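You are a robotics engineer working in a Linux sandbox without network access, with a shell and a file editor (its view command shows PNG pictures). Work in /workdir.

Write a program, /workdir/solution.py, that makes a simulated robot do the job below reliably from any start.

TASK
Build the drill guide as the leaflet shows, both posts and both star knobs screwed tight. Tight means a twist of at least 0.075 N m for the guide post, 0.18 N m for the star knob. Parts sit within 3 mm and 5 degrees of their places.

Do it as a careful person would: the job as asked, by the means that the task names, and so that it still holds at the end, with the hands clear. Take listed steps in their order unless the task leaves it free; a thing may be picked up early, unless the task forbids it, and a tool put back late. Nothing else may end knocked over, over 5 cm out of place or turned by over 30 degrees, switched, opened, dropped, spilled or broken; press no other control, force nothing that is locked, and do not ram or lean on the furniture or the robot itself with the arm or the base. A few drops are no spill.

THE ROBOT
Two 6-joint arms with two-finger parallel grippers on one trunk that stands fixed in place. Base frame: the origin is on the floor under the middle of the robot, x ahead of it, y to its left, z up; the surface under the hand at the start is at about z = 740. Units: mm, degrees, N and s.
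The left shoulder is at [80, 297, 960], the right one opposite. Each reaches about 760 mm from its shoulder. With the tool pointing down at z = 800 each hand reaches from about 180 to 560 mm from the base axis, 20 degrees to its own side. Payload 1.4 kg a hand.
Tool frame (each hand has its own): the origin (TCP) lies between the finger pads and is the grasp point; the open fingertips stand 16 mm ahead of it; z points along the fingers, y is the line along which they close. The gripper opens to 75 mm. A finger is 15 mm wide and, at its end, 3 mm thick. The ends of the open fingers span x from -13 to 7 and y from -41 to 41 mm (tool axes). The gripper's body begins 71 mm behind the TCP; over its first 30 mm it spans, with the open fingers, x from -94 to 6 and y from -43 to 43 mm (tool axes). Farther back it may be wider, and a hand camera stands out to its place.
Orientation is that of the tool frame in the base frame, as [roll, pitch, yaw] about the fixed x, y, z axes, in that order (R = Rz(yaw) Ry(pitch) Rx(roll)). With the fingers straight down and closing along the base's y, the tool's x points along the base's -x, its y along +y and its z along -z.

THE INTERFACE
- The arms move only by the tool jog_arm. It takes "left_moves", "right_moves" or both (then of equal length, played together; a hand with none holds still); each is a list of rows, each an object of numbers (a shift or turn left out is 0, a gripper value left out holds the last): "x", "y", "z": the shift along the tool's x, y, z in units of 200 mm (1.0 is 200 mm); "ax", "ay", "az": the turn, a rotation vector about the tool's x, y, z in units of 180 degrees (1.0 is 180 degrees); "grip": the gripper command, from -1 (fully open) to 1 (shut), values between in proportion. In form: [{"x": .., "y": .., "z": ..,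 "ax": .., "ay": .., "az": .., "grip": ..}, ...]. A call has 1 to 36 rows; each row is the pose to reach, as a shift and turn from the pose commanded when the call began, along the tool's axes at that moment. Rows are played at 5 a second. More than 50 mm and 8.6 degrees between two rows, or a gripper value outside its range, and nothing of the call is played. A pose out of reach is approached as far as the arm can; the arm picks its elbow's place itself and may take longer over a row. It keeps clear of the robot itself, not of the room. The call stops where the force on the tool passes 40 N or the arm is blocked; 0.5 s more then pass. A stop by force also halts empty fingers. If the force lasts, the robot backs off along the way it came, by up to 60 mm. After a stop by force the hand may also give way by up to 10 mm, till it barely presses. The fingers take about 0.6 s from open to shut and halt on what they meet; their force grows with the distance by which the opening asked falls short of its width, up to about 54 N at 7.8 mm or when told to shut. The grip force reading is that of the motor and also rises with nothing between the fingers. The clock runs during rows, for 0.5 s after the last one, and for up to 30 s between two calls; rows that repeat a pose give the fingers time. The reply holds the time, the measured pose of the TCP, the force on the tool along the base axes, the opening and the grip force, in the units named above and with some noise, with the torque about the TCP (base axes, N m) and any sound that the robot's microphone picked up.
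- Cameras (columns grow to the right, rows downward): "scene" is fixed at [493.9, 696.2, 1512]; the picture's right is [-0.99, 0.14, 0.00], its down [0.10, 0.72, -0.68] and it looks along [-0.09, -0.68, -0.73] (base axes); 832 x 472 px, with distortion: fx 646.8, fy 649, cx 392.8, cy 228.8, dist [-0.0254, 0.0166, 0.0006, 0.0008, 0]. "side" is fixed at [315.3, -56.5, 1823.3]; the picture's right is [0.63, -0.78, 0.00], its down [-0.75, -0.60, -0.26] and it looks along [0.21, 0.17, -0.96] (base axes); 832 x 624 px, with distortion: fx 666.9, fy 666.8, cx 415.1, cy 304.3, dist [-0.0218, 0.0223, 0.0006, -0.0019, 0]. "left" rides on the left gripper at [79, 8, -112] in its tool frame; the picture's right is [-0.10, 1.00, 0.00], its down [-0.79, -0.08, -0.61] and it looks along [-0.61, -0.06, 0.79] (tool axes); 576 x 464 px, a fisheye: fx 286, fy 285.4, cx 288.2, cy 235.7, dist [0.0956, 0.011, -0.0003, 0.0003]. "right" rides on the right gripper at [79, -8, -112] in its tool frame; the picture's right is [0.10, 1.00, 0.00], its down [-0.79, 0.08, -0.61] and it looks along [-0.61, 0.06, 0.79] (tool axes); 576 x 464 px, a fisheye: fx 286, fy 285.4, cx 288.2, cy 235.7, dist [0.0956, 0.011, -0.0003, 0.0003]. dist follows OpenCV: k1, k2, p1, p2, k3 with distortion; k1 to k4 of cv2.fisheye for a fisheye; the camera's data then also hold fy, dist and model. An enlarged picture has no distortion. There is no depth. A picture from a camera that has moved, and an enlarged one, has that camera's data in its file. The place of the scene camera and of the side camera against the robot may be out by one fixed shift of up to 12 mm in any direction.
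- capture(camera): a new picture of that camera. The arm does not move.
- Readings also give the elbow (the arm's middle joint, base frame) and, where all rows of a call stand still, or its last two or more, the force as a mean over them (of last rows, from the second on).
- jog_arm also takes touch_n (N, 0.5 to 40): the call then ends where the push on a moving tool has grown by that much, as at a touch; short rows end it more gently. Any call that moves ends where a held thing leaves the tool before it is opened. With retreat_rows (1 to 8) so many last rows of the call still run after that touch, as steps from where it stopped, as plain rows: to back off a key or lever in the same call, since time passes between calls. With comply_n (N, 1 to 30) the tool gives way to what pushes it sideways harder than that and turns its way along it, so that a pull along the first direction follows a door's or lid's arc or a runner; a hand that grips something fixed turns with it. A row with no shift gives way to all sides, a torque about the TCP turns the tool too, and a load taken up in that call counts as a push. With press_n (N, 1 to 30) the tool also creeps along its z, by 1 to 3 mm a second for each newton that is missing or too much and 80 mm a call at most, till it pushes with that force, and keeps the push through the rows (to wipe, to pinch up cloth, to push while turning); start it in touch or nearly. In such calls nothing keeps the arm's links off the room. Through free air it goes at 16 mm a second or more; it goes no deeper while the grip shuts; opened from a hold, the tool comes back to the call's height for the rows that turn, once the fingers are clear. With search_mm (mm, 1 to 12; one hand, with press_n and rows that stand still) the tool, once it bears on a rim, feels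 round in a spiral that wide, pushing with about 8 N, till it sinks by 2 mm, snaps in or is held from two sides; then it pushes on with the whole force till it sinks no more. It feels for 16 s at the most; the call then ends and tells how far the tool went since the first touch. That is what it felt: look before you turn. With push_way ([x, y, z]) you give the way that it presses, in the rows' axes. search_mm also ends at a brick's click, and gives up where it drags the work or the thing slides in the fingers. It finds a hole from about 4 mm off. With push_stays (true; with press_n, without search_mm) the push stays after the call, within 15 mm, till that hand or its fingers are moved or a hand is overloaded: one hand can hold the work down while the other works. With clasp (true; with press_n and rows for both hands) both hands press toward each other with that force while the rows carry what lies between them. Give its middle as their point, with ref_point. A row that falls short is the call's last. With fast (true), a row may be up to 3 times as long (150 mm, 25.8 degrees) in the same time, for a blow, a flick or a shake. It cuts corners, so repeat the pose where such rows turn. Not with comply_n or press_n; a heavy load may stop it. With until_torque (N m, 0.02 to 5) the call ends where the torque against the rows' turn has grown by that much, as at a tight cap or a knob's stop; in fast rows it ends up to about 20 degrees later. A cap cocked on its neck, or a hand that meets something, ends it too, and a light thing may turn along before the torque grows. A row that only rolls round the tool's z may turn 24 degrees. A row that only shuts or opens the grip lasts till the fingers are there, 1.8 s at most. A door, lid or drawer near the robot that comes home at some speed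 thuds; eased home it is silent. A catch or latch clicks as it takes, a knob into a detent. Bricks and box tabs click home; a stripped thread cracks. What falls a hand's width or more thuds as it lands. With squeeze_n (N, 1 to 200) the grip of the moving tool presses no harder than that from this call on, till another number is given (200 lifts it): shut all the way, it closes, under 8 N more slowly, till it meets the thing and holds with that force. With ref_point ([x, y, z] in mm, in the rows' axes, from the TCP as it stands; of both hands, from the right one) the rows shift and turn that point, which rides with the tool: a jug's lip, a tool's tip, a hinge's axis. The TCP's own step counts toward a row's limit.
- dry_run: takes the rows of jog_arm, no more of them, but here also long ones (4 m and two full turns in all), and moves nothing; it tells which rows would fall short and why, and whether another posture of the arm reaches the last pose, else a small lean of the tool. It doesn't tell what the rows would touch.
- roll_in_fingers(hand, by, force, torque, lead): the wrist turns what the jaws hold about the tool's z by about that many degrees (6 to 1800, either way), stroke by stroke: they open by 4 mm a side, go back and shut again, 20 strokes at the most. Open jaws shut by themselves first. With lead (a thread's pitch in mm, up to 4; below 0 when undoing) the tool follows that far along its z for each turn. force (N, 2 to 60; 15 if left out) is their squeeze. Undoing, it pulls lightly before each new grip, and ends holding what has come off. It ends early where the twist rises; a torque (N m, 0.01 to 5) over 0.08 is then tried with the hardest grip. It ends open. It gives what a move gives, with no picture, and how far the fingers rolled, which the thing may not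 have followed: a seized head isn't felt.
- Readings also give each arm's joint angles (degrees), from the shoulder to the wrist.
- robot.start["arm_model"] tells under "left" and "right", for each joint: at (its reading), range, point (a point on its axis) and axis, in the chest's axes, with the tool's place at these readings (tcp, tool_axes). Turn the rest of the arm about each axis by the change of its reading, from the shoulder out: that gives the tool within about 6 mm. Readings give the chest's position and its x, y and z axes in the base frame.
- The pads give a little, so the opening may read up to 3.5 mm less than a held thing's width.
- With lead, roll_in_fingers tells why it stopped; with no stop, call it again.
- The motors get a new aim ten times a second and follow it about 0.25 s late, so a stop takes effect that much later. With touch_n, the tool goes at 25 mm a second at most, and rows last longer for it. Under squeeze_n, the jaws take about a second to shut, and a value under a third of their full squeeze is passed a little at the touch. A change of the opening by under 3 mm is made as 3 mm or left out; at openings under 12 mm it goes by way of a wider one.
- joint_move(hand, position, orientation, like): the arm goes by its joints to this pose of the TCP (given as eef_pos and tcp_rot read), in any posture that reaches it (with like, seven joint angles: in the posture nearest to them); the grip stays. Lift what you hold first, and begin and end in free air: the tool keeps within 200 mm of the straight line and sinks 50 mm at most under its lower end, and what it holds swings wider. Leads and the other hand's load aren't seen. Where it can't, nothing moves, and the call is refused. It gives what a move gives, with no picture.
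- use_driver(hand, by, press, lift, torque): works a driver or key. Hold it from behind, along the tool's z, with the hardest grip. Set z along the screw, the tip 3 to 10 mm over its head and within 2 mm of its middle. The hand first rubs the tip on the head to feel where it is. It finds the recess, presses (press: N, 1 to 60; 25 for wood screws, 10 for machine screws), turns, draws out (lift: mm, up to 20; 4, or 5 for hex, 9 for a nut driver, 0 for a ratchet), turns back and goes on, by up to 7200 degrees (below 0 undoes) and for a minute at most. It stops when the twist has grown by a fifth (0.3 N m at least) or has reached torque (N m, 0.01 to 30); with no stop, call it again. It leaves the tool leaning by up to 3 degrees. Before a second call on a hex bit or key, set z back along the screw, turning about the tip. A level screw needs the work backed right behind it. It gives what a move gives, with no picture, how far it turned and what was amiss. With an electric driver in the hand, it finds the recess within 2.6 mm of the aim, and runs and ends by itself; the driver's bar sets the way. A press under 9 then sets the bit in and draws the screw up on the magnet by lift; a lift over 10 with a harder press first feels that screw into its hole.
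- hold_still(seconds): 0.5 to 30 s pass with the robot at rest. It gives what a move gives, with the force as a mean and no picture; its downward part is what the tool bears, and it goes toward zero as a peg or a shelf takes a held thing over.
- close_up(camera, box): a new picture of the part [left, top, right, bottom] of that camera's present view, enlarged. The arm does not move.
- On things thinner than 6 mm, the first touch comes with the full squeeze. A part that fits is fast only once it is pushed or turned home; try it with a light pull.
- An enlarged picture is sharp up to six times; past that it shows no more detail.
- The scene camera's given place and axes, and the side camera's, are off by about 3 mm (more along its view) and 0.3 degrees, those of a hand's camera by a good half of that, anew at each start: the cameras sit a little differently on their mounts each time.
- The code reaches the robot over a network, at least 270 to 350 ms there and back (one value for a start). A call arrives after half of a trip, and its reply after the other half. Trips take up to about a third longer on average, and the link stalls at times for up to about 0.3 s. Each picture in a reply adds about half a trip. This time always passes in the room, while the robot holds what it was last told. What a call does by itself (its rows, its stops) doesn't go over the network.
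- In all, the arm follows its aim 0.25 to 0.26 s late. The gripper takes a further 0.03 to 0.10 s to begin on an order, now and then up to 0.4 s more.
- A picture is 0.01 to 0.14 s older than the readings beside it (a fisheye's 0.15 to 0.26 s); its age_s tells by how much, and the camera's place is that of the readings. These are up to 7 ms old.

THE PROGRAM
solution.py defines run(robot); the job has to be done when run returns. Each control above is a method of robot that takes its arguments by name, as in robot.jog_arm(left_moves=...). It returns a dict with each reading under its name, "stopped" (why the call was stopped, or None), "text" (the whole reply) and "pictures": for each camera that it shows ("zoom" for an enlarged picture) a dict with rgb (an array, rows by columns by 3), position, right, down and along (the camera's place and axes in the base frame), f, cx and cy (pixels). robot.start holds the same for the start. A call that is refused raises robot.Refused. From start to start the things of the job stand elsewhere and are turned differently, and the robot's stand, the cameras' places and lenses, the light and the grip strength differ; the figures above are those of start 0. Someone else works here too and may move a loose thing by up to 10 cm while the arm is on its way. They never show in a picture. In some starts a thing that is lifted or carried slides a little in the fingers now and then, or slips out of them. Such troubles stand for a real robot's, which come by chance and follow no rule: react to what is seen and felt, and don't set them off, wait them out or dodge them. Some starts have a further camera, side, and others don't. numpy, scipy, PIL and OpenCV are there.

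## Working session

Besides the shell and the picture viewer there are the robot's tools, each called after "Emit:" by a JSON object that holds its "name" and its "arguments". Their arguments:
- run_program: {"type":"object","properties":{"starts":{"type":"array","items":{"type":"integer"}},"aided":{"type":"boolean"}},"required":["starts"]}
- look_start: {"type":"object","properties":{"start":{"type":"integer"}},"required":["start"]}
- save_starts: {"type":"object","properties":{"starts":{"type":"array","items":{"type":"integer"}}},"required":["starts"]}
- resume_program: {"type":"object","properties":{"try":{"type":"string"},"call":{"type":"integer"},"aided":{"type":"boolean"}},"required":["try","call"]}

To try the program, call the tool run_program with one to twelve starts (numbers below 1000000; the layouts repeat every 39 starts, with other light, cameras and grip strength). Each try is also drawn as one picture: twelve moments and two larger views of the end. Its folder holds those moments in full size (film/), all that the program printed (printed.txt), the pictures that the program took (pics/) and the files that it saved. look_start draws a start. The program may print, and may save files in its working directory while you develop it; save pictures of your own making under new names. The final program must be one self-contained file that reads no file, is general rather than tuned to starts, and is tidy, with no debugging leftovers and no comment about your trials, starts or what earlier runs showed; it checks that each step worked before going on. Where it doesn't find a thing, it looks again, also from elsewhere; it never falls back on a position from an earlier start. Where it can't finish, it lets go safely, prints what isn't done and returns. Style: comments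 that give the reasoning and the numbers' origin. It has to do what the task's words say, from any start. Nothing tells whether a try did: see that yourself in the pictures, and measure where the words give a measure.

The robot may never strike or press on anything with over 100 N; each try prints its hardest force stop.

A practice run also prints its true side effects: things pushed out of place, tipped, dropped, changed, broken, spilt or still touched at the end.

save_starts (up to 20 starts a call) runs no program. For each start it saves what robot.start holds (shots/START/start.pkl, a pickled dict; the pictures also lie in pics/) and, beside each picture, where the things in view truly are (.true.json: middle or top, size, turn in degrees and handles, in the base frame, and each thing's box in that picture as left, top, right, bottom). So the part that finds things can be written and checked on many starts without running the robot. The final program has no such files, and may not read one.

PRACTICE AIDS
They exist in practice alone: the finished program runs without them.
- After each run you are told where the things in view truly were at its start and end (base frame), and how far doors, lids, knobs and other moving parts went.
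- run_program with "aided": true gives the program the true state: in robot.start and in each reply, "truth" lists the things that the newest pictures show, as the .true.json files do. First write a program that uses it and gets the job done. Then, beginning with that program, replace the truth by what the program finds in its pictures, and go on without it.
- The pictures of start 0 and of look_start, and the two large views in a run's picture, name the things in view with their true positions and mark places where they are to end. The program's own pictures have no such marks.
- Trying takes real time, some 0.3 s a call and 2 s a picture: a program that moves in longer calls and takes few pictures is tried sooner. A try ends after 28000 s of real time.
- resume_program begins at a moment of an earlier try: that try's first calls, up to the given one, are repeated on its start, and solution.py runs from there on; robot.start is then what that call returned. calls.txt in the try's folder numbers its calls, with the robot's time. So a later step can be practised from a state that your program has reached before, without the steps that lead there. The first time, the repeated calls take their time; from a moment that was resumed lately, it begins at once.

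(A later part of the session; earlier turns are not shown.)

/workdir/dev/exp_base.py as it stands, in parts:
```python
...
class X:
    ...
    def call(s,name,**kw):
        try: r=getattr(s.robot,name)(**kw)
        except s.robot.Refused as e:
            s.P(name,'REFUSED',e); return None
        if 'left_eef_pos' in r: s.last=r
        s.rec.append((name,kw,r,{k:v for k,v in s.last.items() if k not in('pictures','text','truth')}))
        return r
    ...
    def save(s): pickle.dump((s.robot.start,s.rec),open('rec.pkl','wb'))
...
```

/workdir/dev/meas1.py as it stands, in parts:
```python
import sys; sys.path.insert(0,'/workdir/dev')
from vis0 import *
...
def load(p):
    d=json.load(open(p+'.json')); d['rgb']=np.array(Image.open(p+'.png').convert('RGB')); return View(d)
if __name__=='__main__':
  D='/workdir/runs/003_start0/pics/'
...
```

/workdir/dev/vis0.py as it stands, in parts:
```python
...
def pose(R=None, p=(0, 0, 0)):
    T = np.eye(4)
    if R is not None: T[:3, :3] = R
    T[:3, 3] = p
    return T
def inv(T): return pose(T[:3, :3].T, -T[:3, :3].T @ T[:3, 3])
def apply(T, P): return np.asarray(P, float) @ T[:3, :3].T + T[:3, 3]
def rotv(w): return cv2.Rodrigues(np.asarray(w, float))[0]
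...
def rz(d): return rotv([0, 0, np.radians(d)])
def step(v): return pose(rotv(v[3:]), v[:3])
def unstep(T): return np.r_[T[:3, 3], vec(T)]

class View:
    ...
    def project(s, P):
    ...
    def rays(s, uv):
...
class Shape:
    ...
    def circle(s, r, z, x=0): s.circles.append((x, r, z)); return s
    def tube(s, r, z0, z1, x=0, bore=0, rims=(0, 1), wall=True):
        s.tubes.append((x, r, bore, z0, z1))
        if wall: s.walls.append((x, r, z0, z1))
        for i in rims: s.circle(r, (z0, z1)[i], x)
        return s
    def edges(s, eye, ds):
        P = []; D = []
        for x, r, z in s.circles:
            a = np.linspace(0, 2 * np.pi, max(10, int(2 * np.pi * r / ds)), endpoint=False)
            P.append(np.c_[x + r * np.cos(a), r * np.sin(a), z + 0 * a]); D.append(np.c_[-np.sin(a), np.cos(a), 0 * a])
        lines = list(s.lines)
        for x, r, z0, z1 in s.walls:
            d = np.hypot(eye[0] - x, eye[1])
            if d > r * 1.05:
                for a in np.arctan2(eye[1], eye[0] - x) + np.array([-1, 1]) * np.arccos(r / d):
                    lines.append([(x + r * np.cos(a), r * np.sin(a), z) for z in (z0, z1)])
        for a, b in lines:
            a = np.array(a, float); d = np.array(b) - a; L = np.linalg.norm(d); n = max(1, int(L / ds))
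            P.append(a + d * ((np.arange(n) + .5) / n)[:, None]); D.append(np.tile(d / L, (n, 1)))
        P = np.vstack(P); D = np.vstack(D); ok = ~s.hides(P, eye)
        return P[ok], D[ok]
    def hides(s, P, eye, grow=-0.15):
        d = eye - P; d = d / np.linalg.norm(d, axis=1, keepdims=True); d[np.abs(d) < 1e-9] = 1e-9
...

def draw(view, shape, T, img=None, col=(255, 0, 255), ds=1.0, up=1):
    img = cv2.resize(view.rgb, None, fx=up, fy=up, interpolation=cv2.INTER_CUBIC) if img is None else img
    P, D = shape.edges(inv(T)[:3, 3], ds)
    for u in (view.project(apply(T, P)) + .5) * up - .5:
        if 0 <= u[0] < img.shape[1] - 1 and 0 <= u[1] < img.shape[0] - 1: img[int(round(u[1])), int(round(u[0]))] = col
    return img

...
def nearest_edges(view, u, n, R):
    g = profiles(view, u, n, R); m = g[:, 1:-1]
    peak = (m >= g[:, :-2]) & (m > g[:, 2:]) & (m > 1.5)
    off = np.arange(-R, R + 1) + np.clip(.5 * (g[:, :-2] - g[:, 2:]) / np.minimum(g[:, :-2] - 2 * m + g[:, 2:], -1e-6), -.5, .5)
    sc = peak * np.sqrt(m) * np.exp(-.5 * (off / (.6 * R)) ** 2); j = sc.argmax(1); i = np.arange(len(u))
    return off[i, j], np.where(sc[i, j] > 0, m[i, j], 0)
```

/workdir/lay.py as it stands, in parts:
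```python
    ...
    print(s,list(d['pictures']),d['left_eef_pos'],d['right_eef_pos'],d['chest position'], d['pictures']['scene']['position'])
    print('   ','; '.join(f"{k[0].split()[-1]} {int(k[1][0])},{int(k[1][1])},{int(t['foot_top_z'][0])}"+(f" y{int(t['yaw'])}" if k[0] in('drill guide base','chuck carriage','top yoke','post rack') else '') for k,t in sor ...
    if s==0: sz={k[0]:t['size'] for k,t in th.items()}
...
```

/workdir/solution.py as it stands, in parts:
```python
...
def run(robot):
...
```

View /workdir/pics/m.png

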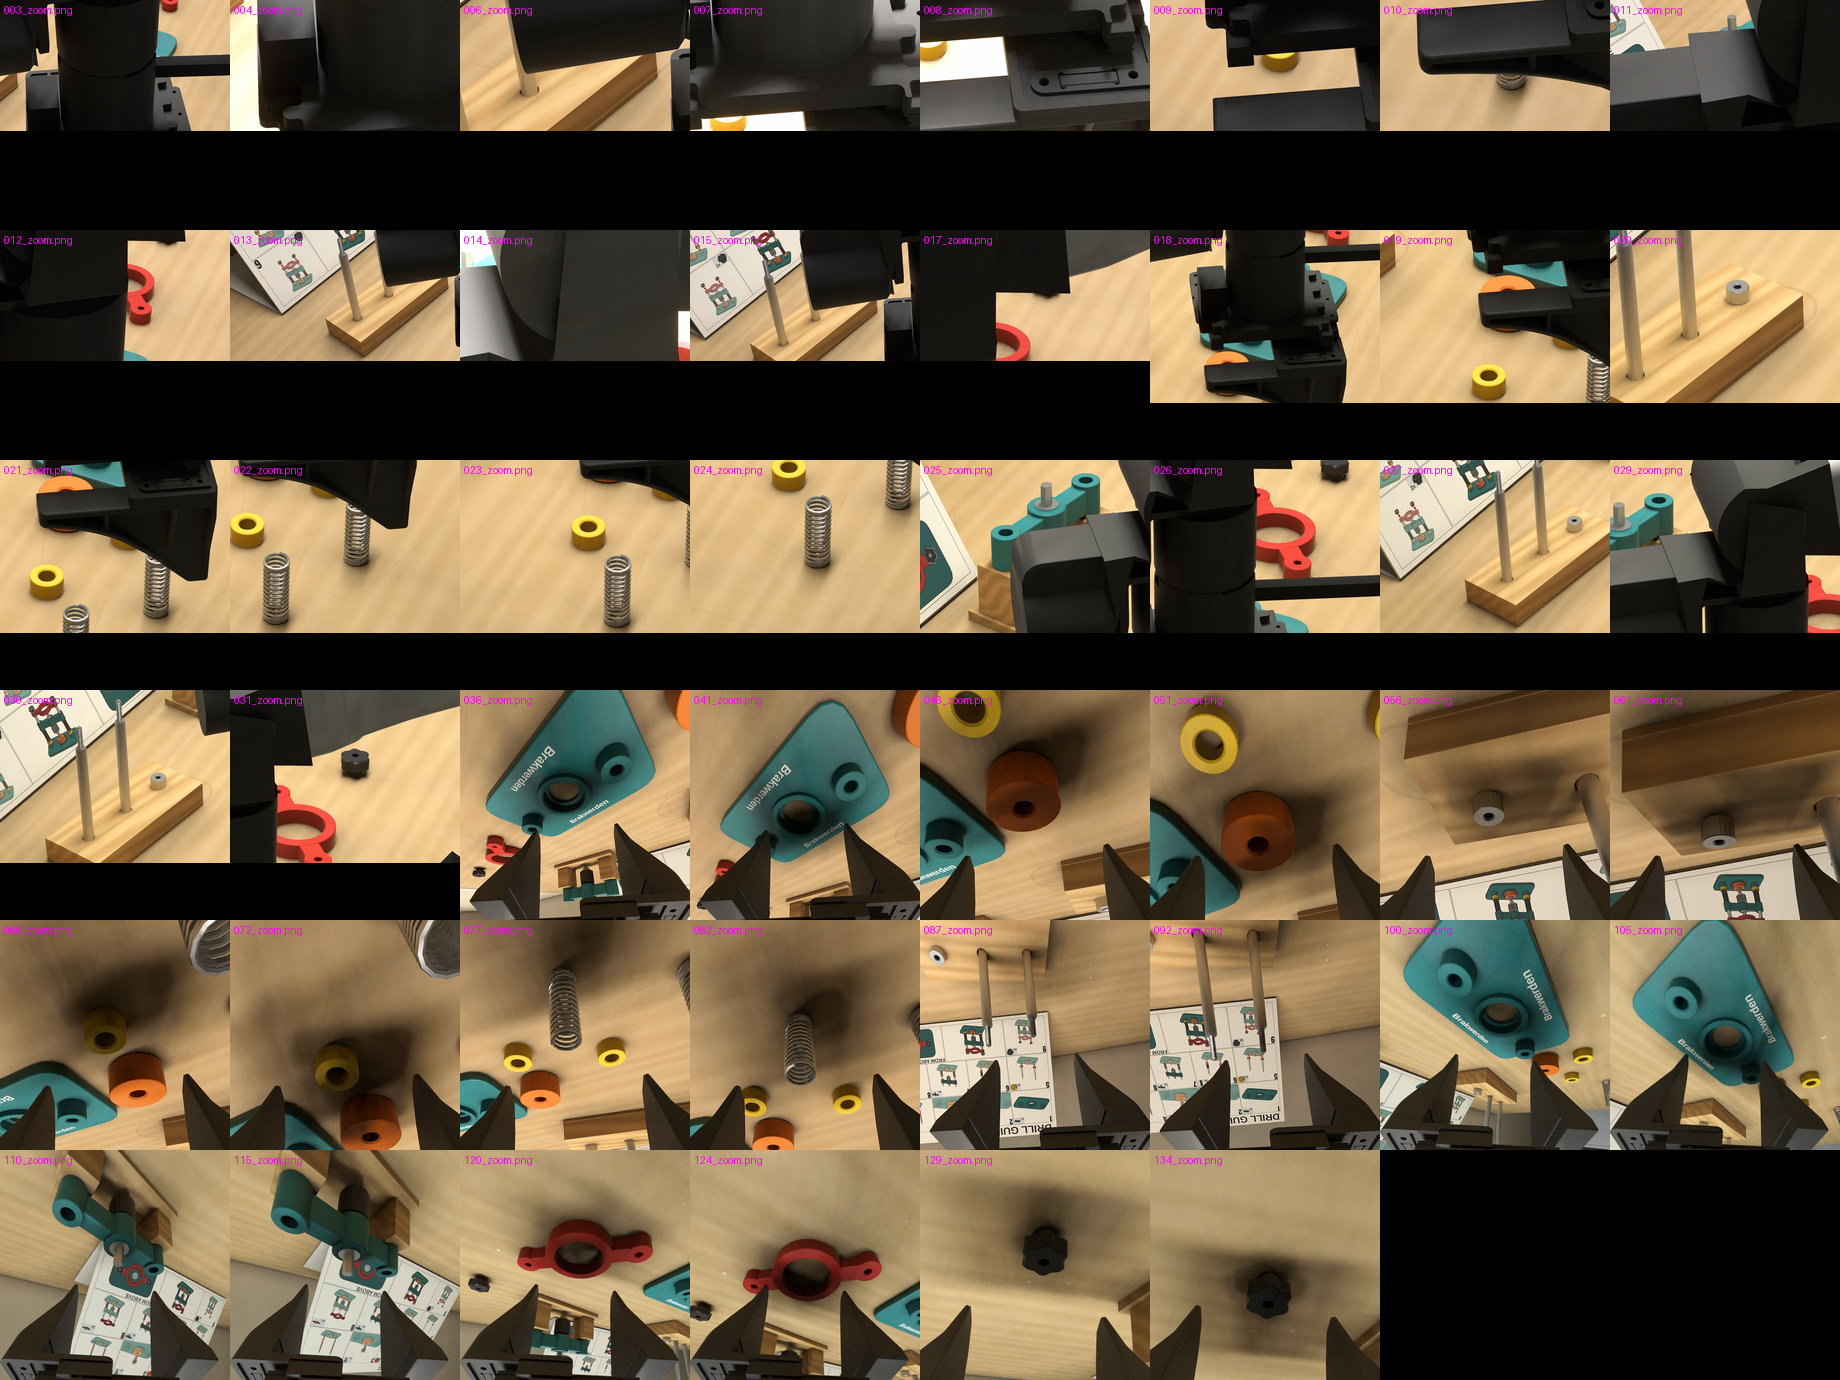

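```bash
cd /workdir; python3 - <<'EOF'
import re
s=open('dev/vis0.py').read()
s=s.replace("def edges(s, eye, ds):","def edges(s, eye, ds, raw=False):").replace("P = np.vstack(P); D = np.vstack(D); ok = ~s.hides(P, eye)","P = np.vstack(P); D = np.vstack(D)\n        if raw: return P, D\n        ok = ~s.hides(P, eye)")
s+='''
def normals(view, T, P, D):
    u = view.project(apply(T, P)); t = view.project(apply(T, P + .1 * D)) - u
    t /= np.linalg.norm(t, axis=1, keepdims=True) + 1e-12
    return u, np.c_[t[:, 1], -t[:, 0]]
def inside(view,u,m=4): return (u[:,0]>m)&(u[:,1]>m)&(u[:,0]<view.w-m)&(u[:,1]<view.h-m)
def coarse(view, shape, T, N):
    dist=np.linalg.norm(T[:3,3]); 
    P, D = shape.edges(inv(T)[:3, 3], 5*dist/view.f[0]); u, n = normals(view, T, P, D)
    im=cv2.GaussianBlur(np.log(view.img+12),(0,0),1.5)
    gx=cv2.Sobel(im,-1,1,0)/8; gy=cv2.Sobel(im,-1,0,1)/8
    maps=[]
    for k in range(12):
        a=k*np.pi/12; g=np.linalg.norm(gx*np.cos(a)+gy*np.sin(a),axis=2); h=np.linalg.norm(-gx*np.sin(a)+gy*np.cos(a),axis=2)
        m=np.maximum(g-h,0); m=m/(m+.03); maps.append(np.pad(cv2.GaussianBlur(m.astype(np.float32),(0,0),2),2*N+1))
    S=np.zeros((2*N+1,2*N+1),np.float32)
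    for (x,y),k in zip(np.round(u).astype(int),np.round(np.arctan2(n[:,1],n[:,0])/np.pi*12).astype(int)%12):
        if -N<x<view.w+N and -N<y<view.h+N: S+=maps[k][y+N+1:y+3*N+2,x+N+1:x+3*N+2]
    j,i=np.unravel_index(S.argmax(),S.shape); c=u.mean(0); a,b=view.rays([c,c+[i-N,j-N]])
    w=np.cross(a,b); return pose(rotv(w))@T, S.max()/len(u)
def fit(view, shape, T, Rs=(12,8,6,4,3,2,2), sig=(20,20,20,.1,.1,.1)):
    T0=T.copy(); W=np.diag(1/np.array(sig)**2)
    for R in Rs:
        P, D = shape.edges(inv(T)[:3, 3], 3*np.linalg.norm(T[:3,3])/view.f[0]); u, n = normals(view, T, P, D)
        ok=inside(view,u); P,u,n=P[ok],u[ok],n[ok]
        off,st=nearest_edges(view,u,n,R); J=np.stack([((view.project(apply(T@step(e*h),P))-u)*n).sum(1)/h for e,h in zip(np.eye(6),[.01]*3+[1e-4]*3)],1)
        d=np.zeros(6); r0=unstep(inv(T0)@T)
        for _ in range(5):
            r=off-J@d; w=st/(st+4)/(1+(r/(.3*R))**2)**2/(.5*R)**2
            d=np.linalg.solve(J.T@(J*w[:,None])+W,J.T@(w*off)-W@r0)
        T=T@step(d)
    return T,np.mean((np.abs(r)<1)&(st>0))
'''
open('dev/vis0.py','w').write(s)
EOF
cat > dev/geo.py <<'EOF'
import sys; sys.path.insert(0,'/workdir/dev')
from vis0 import *
import pickle
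from PIL import Image
def base(p):
    s=Shape(); L,W,c=p['L'],p['W'],p['c']
    for z,i in((p['h'],0),(p['z0'],0)):
        for sx in(-1,1):
            s.lines.append([(sx*L,-W+c,z),(sx*L,W-c,z)]); s.lines.append([(-L+c,sx*W,z),(L-c,sx*W,z)])
    s.boxes.append(((-L,-W+c,0),(-30,W-c,p['h']))); s.boxes.append(((30,-W+c,0),(L,W-c,p['h'])))
    s.boxes.append(((-L+c,-W,0),(L-c,-26,p['h']))); s.boxes.append(((-L+c,26,0),(L-c,W,p['h'])))
    for x in(-p['S'],p['S']):
        s.tube(p['rb'],p['h'],p['hb'],x,bore=p['rh']).circle(p['rh'],p['hb']-1.2,x).circle(p['rc'],p['hb'],x)
        s.tubes[-1]=(x,p['rb'],p['rc'],p['h'],p['hb'])
    s.tube(p['rr'],p['h'],p['hr'],bore=p['rpc']).circle(p['rpc'],p['hr']).circle(p['rp'],p['hr']-1.2).circle(p['rp'],p['hf']).circle(p['rt'],p['hf']).circle(p['rt'],0)
    s.tubes+= [(0,45,p['rp'],0,p['h']),(0,30,p['rt'],0,p['hf'])]
    return s
def ringy(p): 
    s=Shape().tube(p['r'],0,p['h'],bore=p['rc']).circle(p['rc'],p['h']).circle(p['ri'],p['h']-p['rc']+p['ri']); return s
def bush(p):
    return Shape().tube(p['r'],p['z'],32).circle(p['ri'],32)
def post(p):
    return Shape().tube(p['r'],30,p['zs']-p['ch'],rims=(1,)).circle(p['r']-p['ch'],p['zs']).tube(p['rs'],p['zs'],181-.5,rims=(1,))
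def yoke(p):
    s=Shape().tube(p['r'],0,p['h'],bore=p['ri']).circle(p['ri'],p['h']).circle(p['ri'],0)
    for sx in(-1,1):
        s.tube(p['re'],0,p['he'],sx*p['S']).circle(p['rh'],p['he'],sx*p['S'])
        for sy in(-1,1):
            for z in(0,p['ha']): s.lines.append([(sx*36,sy*p['w'],z),(sx*49,sy*p['w'],z)])
        s.boxes.append(((min(sx*30,sx*52),-p['w'],0),(max(sx*30,sx*52),p['w'],p['ha'])))
    return s
def carriage(p):
    s=Shape().tube(p['rhub'],p['zh0'],p['zh1']).circle(p['rw'],p['zw']).tube(p['rch'],p['zc0'],p['zh0'],rims=(0,))
    for sx in(-1,1):
        s.tube(p['rs'],p['zs0'],p['zs1'],sx*p['S']).circle(p['rb'],p['zs1'],sx*p['S'])
        for sy in(-1,1):
            for z in(p['zb0'],p['zb1']): s.lines.append([(sx*19,sy*p['w'],z),(sx*46,sy*p['w'],z)])
    s.boxes.append(((-50,-p['w'],p['zb0']),(50,p['w'],p['zb1'])))
    a=np.radians(np.arange(7)*60+p['ah']); H=np.c_[p['rx']*np.cos(a),p['rx']*np.sin(a),104+0*a]
    s.lines+=[[H[i],H[i+1]] for i in range(6)]+[[H[i],(*H[i,:2],p['zw'])] for i in range(6)]; s.tubes.append((0,p['rx']*.87,0,p['zw'],104))
    return s
def knob(p):
    s=Shape().tube(p['rn'],0,p['z0'],rims=(0,)).circle(p['ri'],20)
    a=np.radians(np.arange(0,361,10)); r=p['r']+p['a']*np.cos(6*a)
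    for z in(p['z0'],p['z1']):
        H=np.c_[r*np.cos(a),r*np.sin(a),z+0*a]; s.lines+=[[H[i],H[i+1]] for i in range(36)]
    s.tubes.append((0,p['r']-p['a'],0,p['z0'],20)); return s
def spring(p): return Shape().tube(p['r'],0,55,bore=p['ri']).circle(p['ri'],55)
M={'drill guide base':(base,dict(L=85,W=55,c=18,h=10,z0=1,S=60,rb=13,hb=26,rh=5.3,rc=6.6,rr=28.5,hr=16,rpc=23.8,rp=22.6,hf=4,rt=17.5),('L','c','S')),
'centre insert':(ringy,dict(r=22,h=24,rc=7.6,ri=6.4),('r',)),'spring seat':(ringy,dict(r=13,h=14,rc=7.6,ri=6.5),('r',)),
'drill bush':(bush,dict(r=9.2,z=20,ri=3),('z',)),'guide post':(post,dict(r=6,zs=158,ch=1,rs=3),('r',)),
'top yoke':(yoke,dict(r=35,ri=25,h=16,re=12.5,he=16,rh=3.6,w=9,ha=15,S=60),('S',)),
'chuck carriage':(carriage,dict(rhub=18,zh0=50,zh1=84,rw=11,zw=85,rch=15,zc0=15,rs=13.5,zs0=48,zs1=86,S=60,rb=6.4,w=7,zb0=54,zb1=80,rx=5.5,ah=0),('S',)),
'star knob':(knob,dict(rn=8,z0=9,z1=19,ri=3,r=13,a=1.3),('z1',)),'return spring':(spring,dict(r=9.8,ri=7.8),())}
def views(name):
    out=[]
    for run in('006_start16','006_start3'):
        st,rec=pickle.load(open(f'/workdir/runs/{run}/rec.pkl','rb'))
        for n,kw,r,l in rec:
            if r.get('thing',{}).get('name')==name:
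                t=r['thing']; v=View(r['pictures']['zoom']); v.cam=kw['camera']
                if run[-1]=='3' and v.cam in('scene','side'): continue
                out.append((v,inv(v.T)@pose(rz(t['yaw']),[*t['centre'][:2],t['foot_top_z'][0]])))
    return out
def solve(name,out):
    f,p,fix=M[name]; p=dict(p); V=[]
    for v,T in views(name):
        T,s=coarse(v,f(p),T,70); T,q=fit(v,f(p),T)
        if q>.4: V.append([v,T,q])
    keys=[k for k in p if k not in fix]
    for R in(8,6,5,4,3,3,2,2,2):
        A=np.eye(len(keys))*1.; b=np.zeros(len(keys))
        for e in V:
            v,T,_=e; T,q=fit(v,f(p),T,(R,),sig=(20,20,20,.01,.01,.01) if v.cam in('scene','side') else (20,20,20,.1,.1,.1)); e[1]=T; e[2]=q
            eye=inv(T)[:3,3]; ds=3*np.linalg.norm(T[:3,3])/v.f[0]; S=f(p); P,D=S.edges(eye,ds,True); u,n=normals(v,T,P,D); ok=~S.hides(P,eye)&inside(v,u)
            off,st=nearest_edges(v,u[ok],n[ok],R); w=st/(st+4)/(1+(off/(.35*R))**2)**2
            Jp=[]
            for k in keys:
                P2,_=f({**p,k:p[k]+1e-4}).edges(eye,ds,True)
                Jp.append(((v.project(apply(T,P2))-u)*n).sum(1)[ok]/1e-4 if len(P2)==len(P) else 0*off)
            Jp=np.array(Jp).T; J=np.stack([((v.project(apply(T@step(e_*h),P))-u)*n).sum(1)[ok]/h for e_,h in zip(np.eye(6),[.01]*3+[1e-4]*3)],1)
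            Hi=np.linalg.inv(J.T@(J*w[:,None])+np.diag([1e-3]*3+[1e4 if v.cam in('scene','side') else 100]*3)); B=J.T@(Jp*w[:,None])
            A+=Jp.T@(Jp*w[:,None])-B.T@Hi@B; b+=Jp.T@(w*off)-B.T@Hi@(J.T@(w*off))
        for k,d in zip(keys,np.linalg.solve(A,b)): p[k]+=d
    print(name,{k:round(float(x),2) for k,x in p.items()},[(e[0].cam,round(float(e[2]),2)) for e in V])
    for i,(v,T,q) in enumerate(V):
        im=draw(v,f(p),T,up=2,ds=1.2); P,_=f(p).edges(inv(T)[:3,3],2); u=v.project(apply(T,P))*2; c=(u.min(0)+u.max(0))/2; r=np.ptp(u,axis=0).max()*.56
        out.append(Image.fromarray(im).crop((*(c-r),*(c+r))).resize((400,400),Image.LANCZOS))
if __name__=='__main__':
    out=[]
    for name in M:
        if any(a in name for a in sys.argv[1:]):
            o=[]; solve(name,o); out+=(o[:2]+o[-2:]+[Image.new('RGB',(400,400))]*4)[:4]
    Mo=Image.new('RGB',(1600,400*((len(out)+3)//4)))
    for i,o in enumerate(out): Mo.paste(o,(i%4*400,i//4*400))
    Mo.save('/workdir/pics/m.png')
EOF
time python3 dev/geo.py base yoke carriage
```

```text
drill guide base {'L': 85.0, 'W': 54.79, 'c': 18.0, 'h': 8.96, 'z0': -2.0, 'S': 60.0, 'rb': 12.95, 'hb': 25.35, 'rh': 5.31, 'rc': 6.51, 'rr': 28.82, 'hr': 15.26, 'rpc': 23.88, 'rp': 22.41, 'hf': 4.49, 'rt': 16.87} [('left', 0.76), ('right', 0.8), ('right', 0.71), ('left', 0.89), ('left', 0.7), ('right', 0.83), ('right', 0.75)]
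top yoke {'r': 35.85, 'ri': 25.92, 'h': 15.19, 're': 12.44, 'he': 15.14, 'rh': 3.43, 'w': 9.32, 'ha': 14.76, 'S': 60.0} [('scene', 0.51), ('side', 0.92), ('right', 0.89), ('right', 0.81), ('right', 0.88), ('right', 0.86)]
chuck carriage {'rhub': 17.85, 'zh0': 52.55, 'zh1': 84.72, 'rw': 11.0, 'zw': 87.27, 'rch': 14.58, 'zc0': 15.83, 'rs': 13.33, 'zs0': 48.94, 'zs1': 85.3, 'S': 60.0, 'rb': 6.44, 'w': 8.69, 'zb0': 56.79, 'zb1': 80.75, 'rx': 5.73, 'ah': -3.67} [('scene', 0.84), ('right', 0.78), ('right', 0.71), ('right', 0.82), ('right', 0.6)]
real	0m8.918s
user	0m8.805s
sys	0m0.284s
```

View /workdir/pics/m.png

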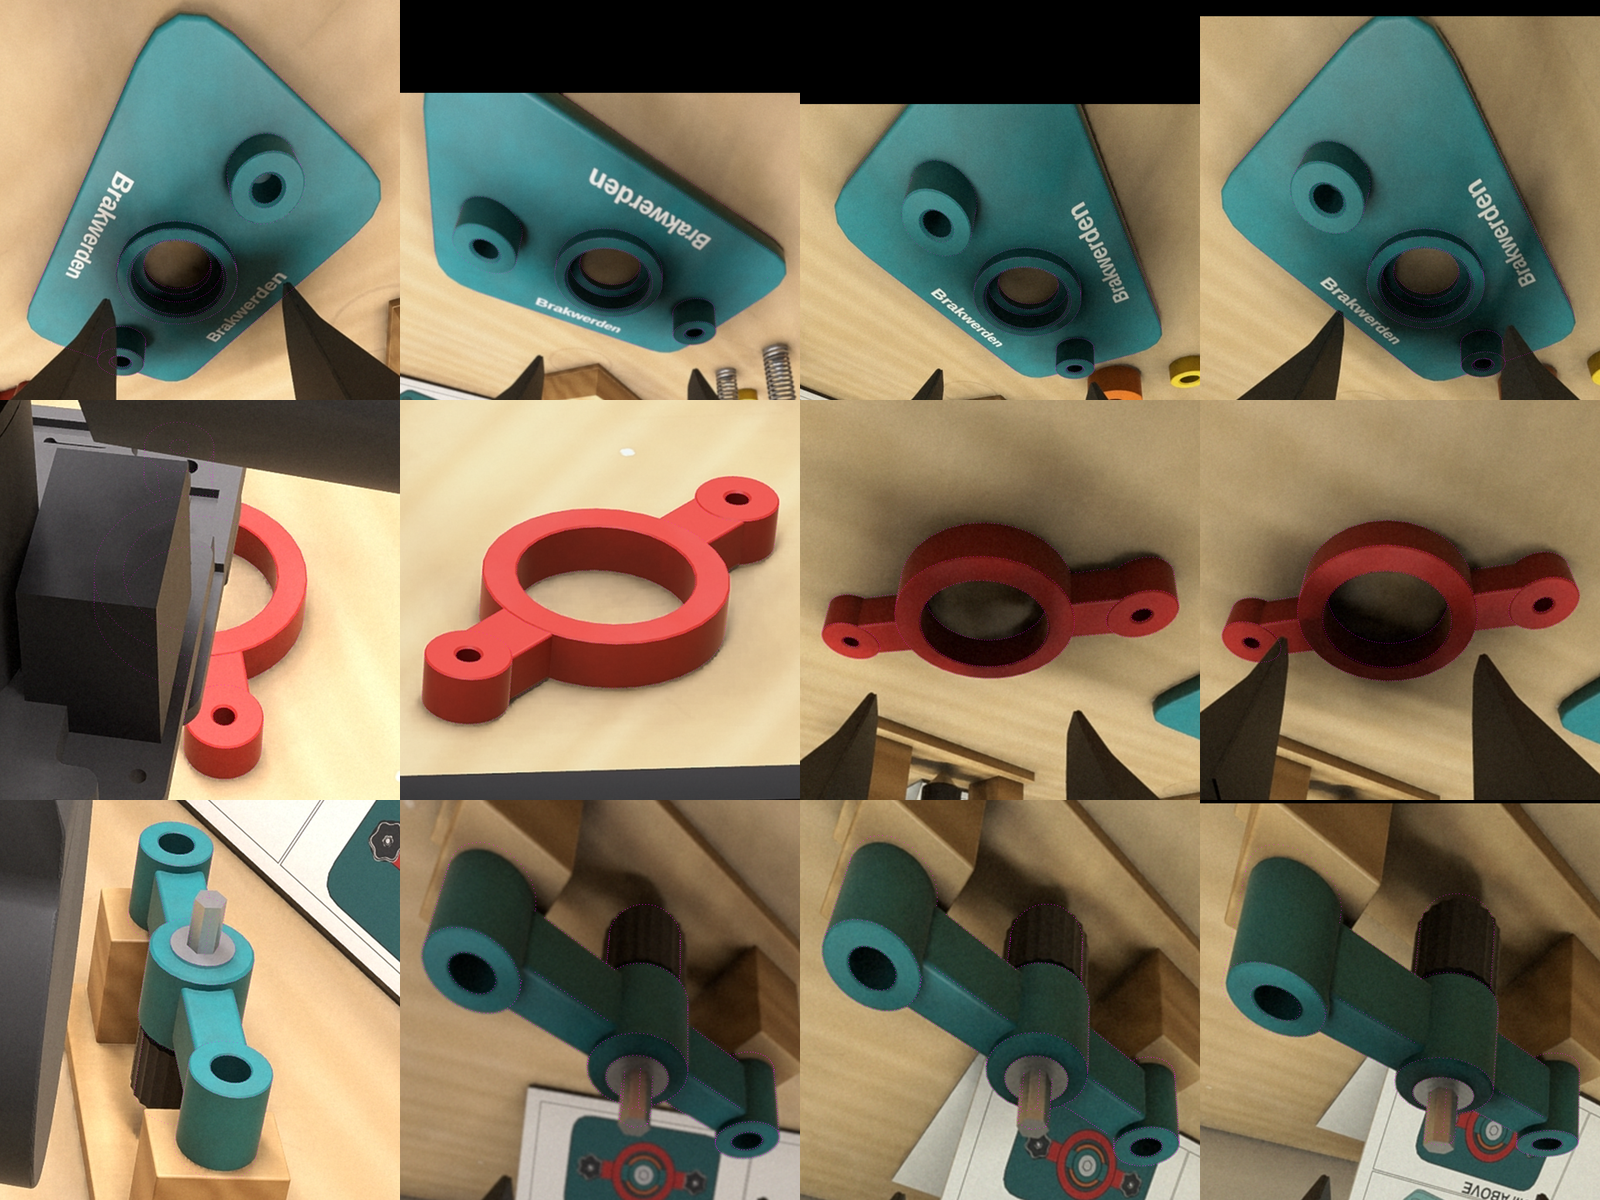

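```bash
cd /workdir; sed -i 's/def draw(view, shape, T, img=None, col=(255, 0, 255), ds=1.0, up=1):/def draw(view, shape, T, img=None, col=(0, 255, 0), ds=1.0, up=1):/; s/img\[int(round(u\[1\])), int(round(u\[0\]))\] = col/cv2.circle(img,(int(round(u[0]*8)),int(round(u[1]*8))),5,col,-1,cv2.LINE_AA,3)/' dev/vis0.py; time python3 dev/geo.py insert seat bush post knob "return spring"; python3 -c "
from PIL import Image
i=Image.open('/workdir/pics/m.png'); i.resize((i.width*3//4,i.height*3//4),Image.LANCZOS).save('/workdir/pics/m.png')"
```

```text
centre insert {'r': 22.0, 'h': 22.68, 'rc': 7.84, 'ri': 6.41} [('left', 0.86), ('left', 0.83), ('left', 0.67), ('left', 0.72)]
spring seat {'r': 13.0, 'h': 14.02, 'rc': 7.68, 'ri': 6.69} [('side', 0.47), ('side', 0.65), ('left', 0.83), ('left', 0.88), ('left', 0.86), ('left', 0.87)]
drill bush {'r': 9.55, 'z': 20.0, 'ri': 3.4} [('side', 0.82), ('left', 0.66), ('left', 0.73), ('left', 0.71), ('left', 0.63)]
guide post {'r': 6.0, 'zs': 158.03, 'ch': 0.91, 'rs': 2.96} [('scene', 0.81), ('scene', 0.75), ('side', 0.89), ('left', 0.79), ('left', 0.83), ('left', 0.91)]
star knob {'rn': 8.81, 'z0': 8.52, 'z1': 19.0, 'ri': 3.62, 'r': 13.74, 'a': 0.59} [('right', 0.58)]
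return spring {'r': 9.75, 'ri': 7.42} [('left', 0.7), ('left', 0.66), ('left', 0.73), ('left', 0.68)]
real	0m12.027s
user	0m11.912s
sys	0m0.332s
```

View /workdir/pics/m.png

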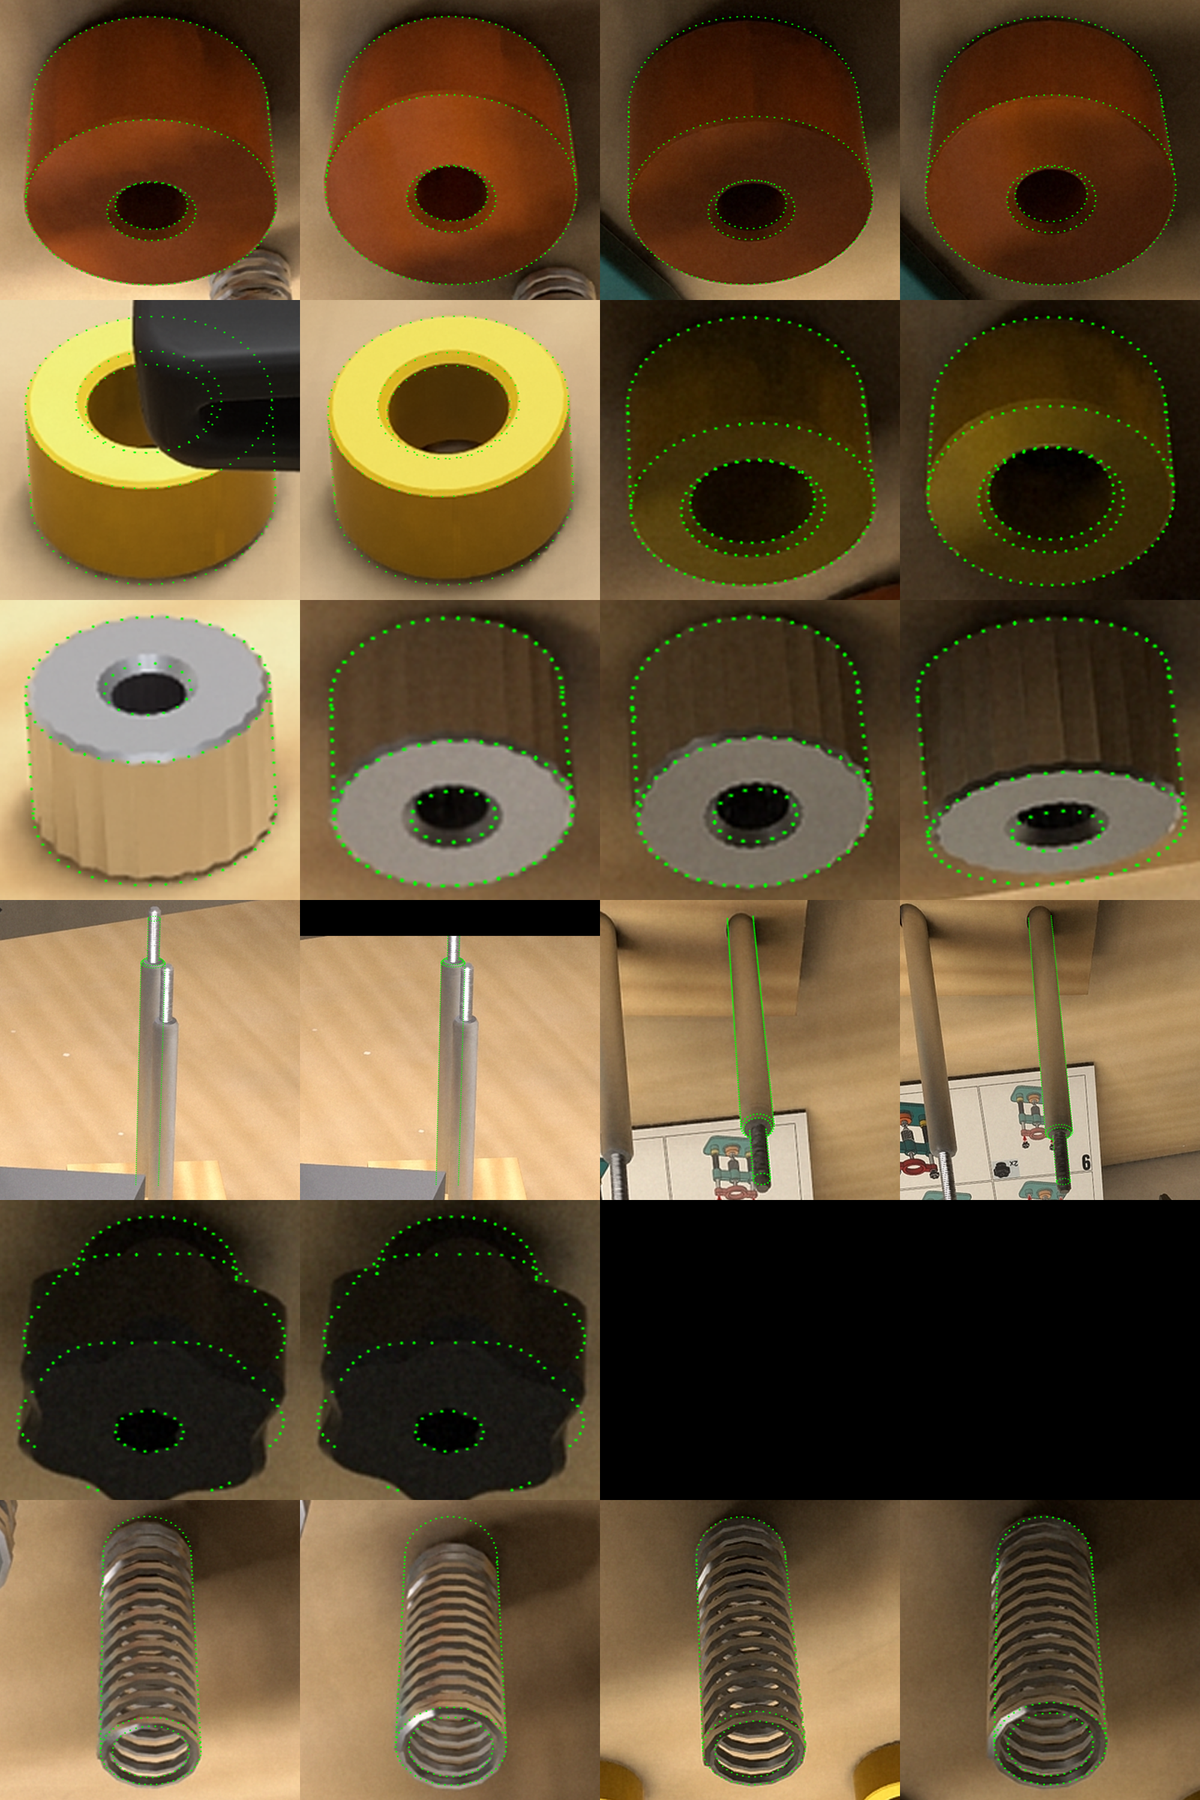

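```bash
cd /workdir; cat > dev/err1.py <<'EOF'
import sys; sys.path.insert(0,'/workdir/dev')
from geo import *
B=base(dict(L=85,W=54.9,c=18,h=9.6,z0=0,S=60,rb=12.95,hb=26,rh=5.3,rc=6.5,rr=28.85,hr=16,rpc=23.9,rp=22.45,hf=5,rt=16.9))
out={}
for run in sys.argv[1:]:
    st,rec=pickle.load(open(f'/workdir/runs/{run}/rec.pkl','rb'))
    t=[t for t in st['truth'] if t['name']=='drill guide base'][0]; Tb=pose(rz(t['yaw']),[*t['centre'][:2],740]); L=[]
    for n,kw,r,l in rec:
        if n!='capture': continue
        h=kw['camera']; v=View(r['pictures'][h]); T=inv(v.T)@Tb
        T,s=coarse(v,B,T,45); T,q=fit(v,B,T,(8,6,5,4,3,3,2,2,2))
        Tr=pose(Rot.from_euler('xyz',l[h+'_tcp_rot'],degrees=True).as_matrix(),l[h+'_eef_pos'])
        Tt=Tb@inv(T)@inv(v.T)@Tr
        L.append((h,np.array(l[h+'_joint angles']),Tr,Tt,q,np.array(l[h+'_wrist_force']),inv(Tr)@v.T))
        if len(L)%3==0: print(h,np.round(l[h+'_joint angles']).astype(int),'q%.2f'%q,np.round(Tt[:3,3]-Tr[:3,3],1),np.round(np.degrees(vec(Tt[:3,:3]@Tr[:3,:3].T)),2),np.round(np.degrees(vec(Tr[:3,:3].T@Tt[:3,:3])),2))
    out[run]=(st['arm_model'],L,st['chest position'])
pickle.dump(out,open('/workdir/dev/err1.pkl','wb'))
EOF
python3 dev/err1.py 005_start3 005_start6
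```

```text
left [ 27  21   0  91  46  82 -18] q0.86 [ 2.1  5.5 -4.8] [ 1.36  0.81 -1.81] [0.41 1.54 1.8 ]
left [44 28  0 77 54 93  7] q0.80 [ 0.1  6.  -3.9] [ 2.41 -0.56 -1.83] [-1.45  0.97  2.53]
left [34 28  0 86 51 89 -6] q0.80 [ 1.1  5.  -2.7] [ 1.73  0.49 -2.04] [-0.45  1.49  2.23]
left [ 40  29   0  80  65  89 -10] q0.84 [-0.3  3.4 -3.1] [ 1.69 -0.4  -1.78] [-1.16  1.07  1.92]
left [41 37  0 76 50 95 18] q0.79 [ 0.1  5.2 -3.3] [ 2.43  0.01 -1.93] [-1.57  0.93  2.51]
left [ 36  28   0  79  51  84 -15] q0.78 [ 1.   6.5 -5.4] [ 1.83 -0.22 -1.72] [-0.5   1.32  2.09]
left [33 26  0 83 59 93 16] q0.83 [-1.7  5.5 -2.2] [ 1.84 -0.04 -1.84] [-1.34  0.51  2.17]
right [ 45  53   0  58  62  89 -13] q0.79 [0.9 0.1 0.8] [ 1.06 -1.39  3.4 ] [ 0.23 -1.64 -3.44]
right [40 39  0 64 66 89 -2] q0.81 [-1.8  0.2 -0.9] [ 0.94 -2.11  3.43] [ 0.01 -2.19 -3.51]
right [32 24  0 88 43 92  4] q0.83 [ 1.7 -3.   1.2] [ 0.39 -1.18  3.25] [-1.21 -1.23 -3.02]
right [ 39  23   0  98  36  82 -18] q0.82 [-0.7  0.6  4.7] [-0.39 -1.9   2.96] [ 0.45 -0.63 -3.45]
right [ 38  35   0  68  56  83 -17] q0.77 [ 0.1 -1.9  0.7] [ 0.68 -2.24  3.26] [ 0.11 -1.8  -3.58]
right [ 45  18   0 107  27  99  16] q0.84 [-1.8 -1.8  2.1] [-0.48 -1.54  3.04] [-0.51 -1.14 -3.21]
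right [44 39  0 86 32 90  0] q0.81 [ 0.6 -1.9  2.1] [ 0.16 -1.86  3.19] [-0.2  -1.44 -3.39]
left [ 32  26   0  84  48  82 -18] q0.58 [ 0.1  4.3 -0.9] [0.81 4.35 0.81] [ 2.35  3.32 -1.92]
left [48 36  0 65 58 93  7] q0.78 [-2.9 14.3 -3.8] [0.6  2.76 0.78] [ 0.93  2.5  -1.21]
left [39 34  0 78 54 89 -6] q0.82 [-1.2 12.9 -1.7] [-0.51  3.59  0.7 ] [ 2.62  2.17 -1.43]
left [ 45  36   0  69  69  89 -10] q0.82 [-0.3 14.5 -1.1] [-0.13  3.38  1.09] [ 2.72  1.8  -1.41]
left [45 44  0 65 54 95 18] q0.72 [-2.1 12.9 -1.9] [0.38 2.97 0.83] [ 0.67  2.83 -1.11]
left [ 41  35   0  68  54  84 -15] q0.80 [ 1.2 15.6 -3.8] [-0.13  4.15  0.58] [ 3.03  2.16 -1.93]
left [38 33  0 73 62 93 16] q0.75 [-1.  13.8 -0.8] [-0.75  3.38  0.86] [ 1.73  2.86 -1.25]
right [ 41  46   0  72  56  89 -13] q0.75 [-0.3 -5.9  0.8] [-1.4  -0.82  0.02] [ 1.47  0.67 -0.18]
right [36 32  0 75 61 90 -2] q0.78 [-4.6 -3.6 -0.9] [-1.34 -1.11 -0.01] [ 1.71 -0.06 -0.35]
right [27 20  0 94 41 92  4] q0.81 [-4.6 -4.2 -1.5] [-1.09 -0.29 -0.25] [ 1.12  0.16 -0.26]
right [ 34  18   0 106  33  82 -19] q0.86 [-3.3 -6.1 -0.3] [-1.51 -0.57 -0.19] [ 1.3   0.91 -0.38]
right [ 34  27   0  80  51  83 -17] q0.78 [ 1.2 -7.6 -3.2] [-0.74  0.21  0.09] [ 0.23  0.71 -0.2 ]
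right [ 41  12   0 114  26  99  16] q0.81 [-4.2 -4.9 -1.4] [-1.46 -0.71 -0.46] [ 1.64 -0.08 -0.4 ]
right [40 33  0 96 28 90  0] q0.81 [-2.7 -5.8 -0.8] [-1.56 -0.71 -0.26] [ 1.62  0.46 -0.42]
```

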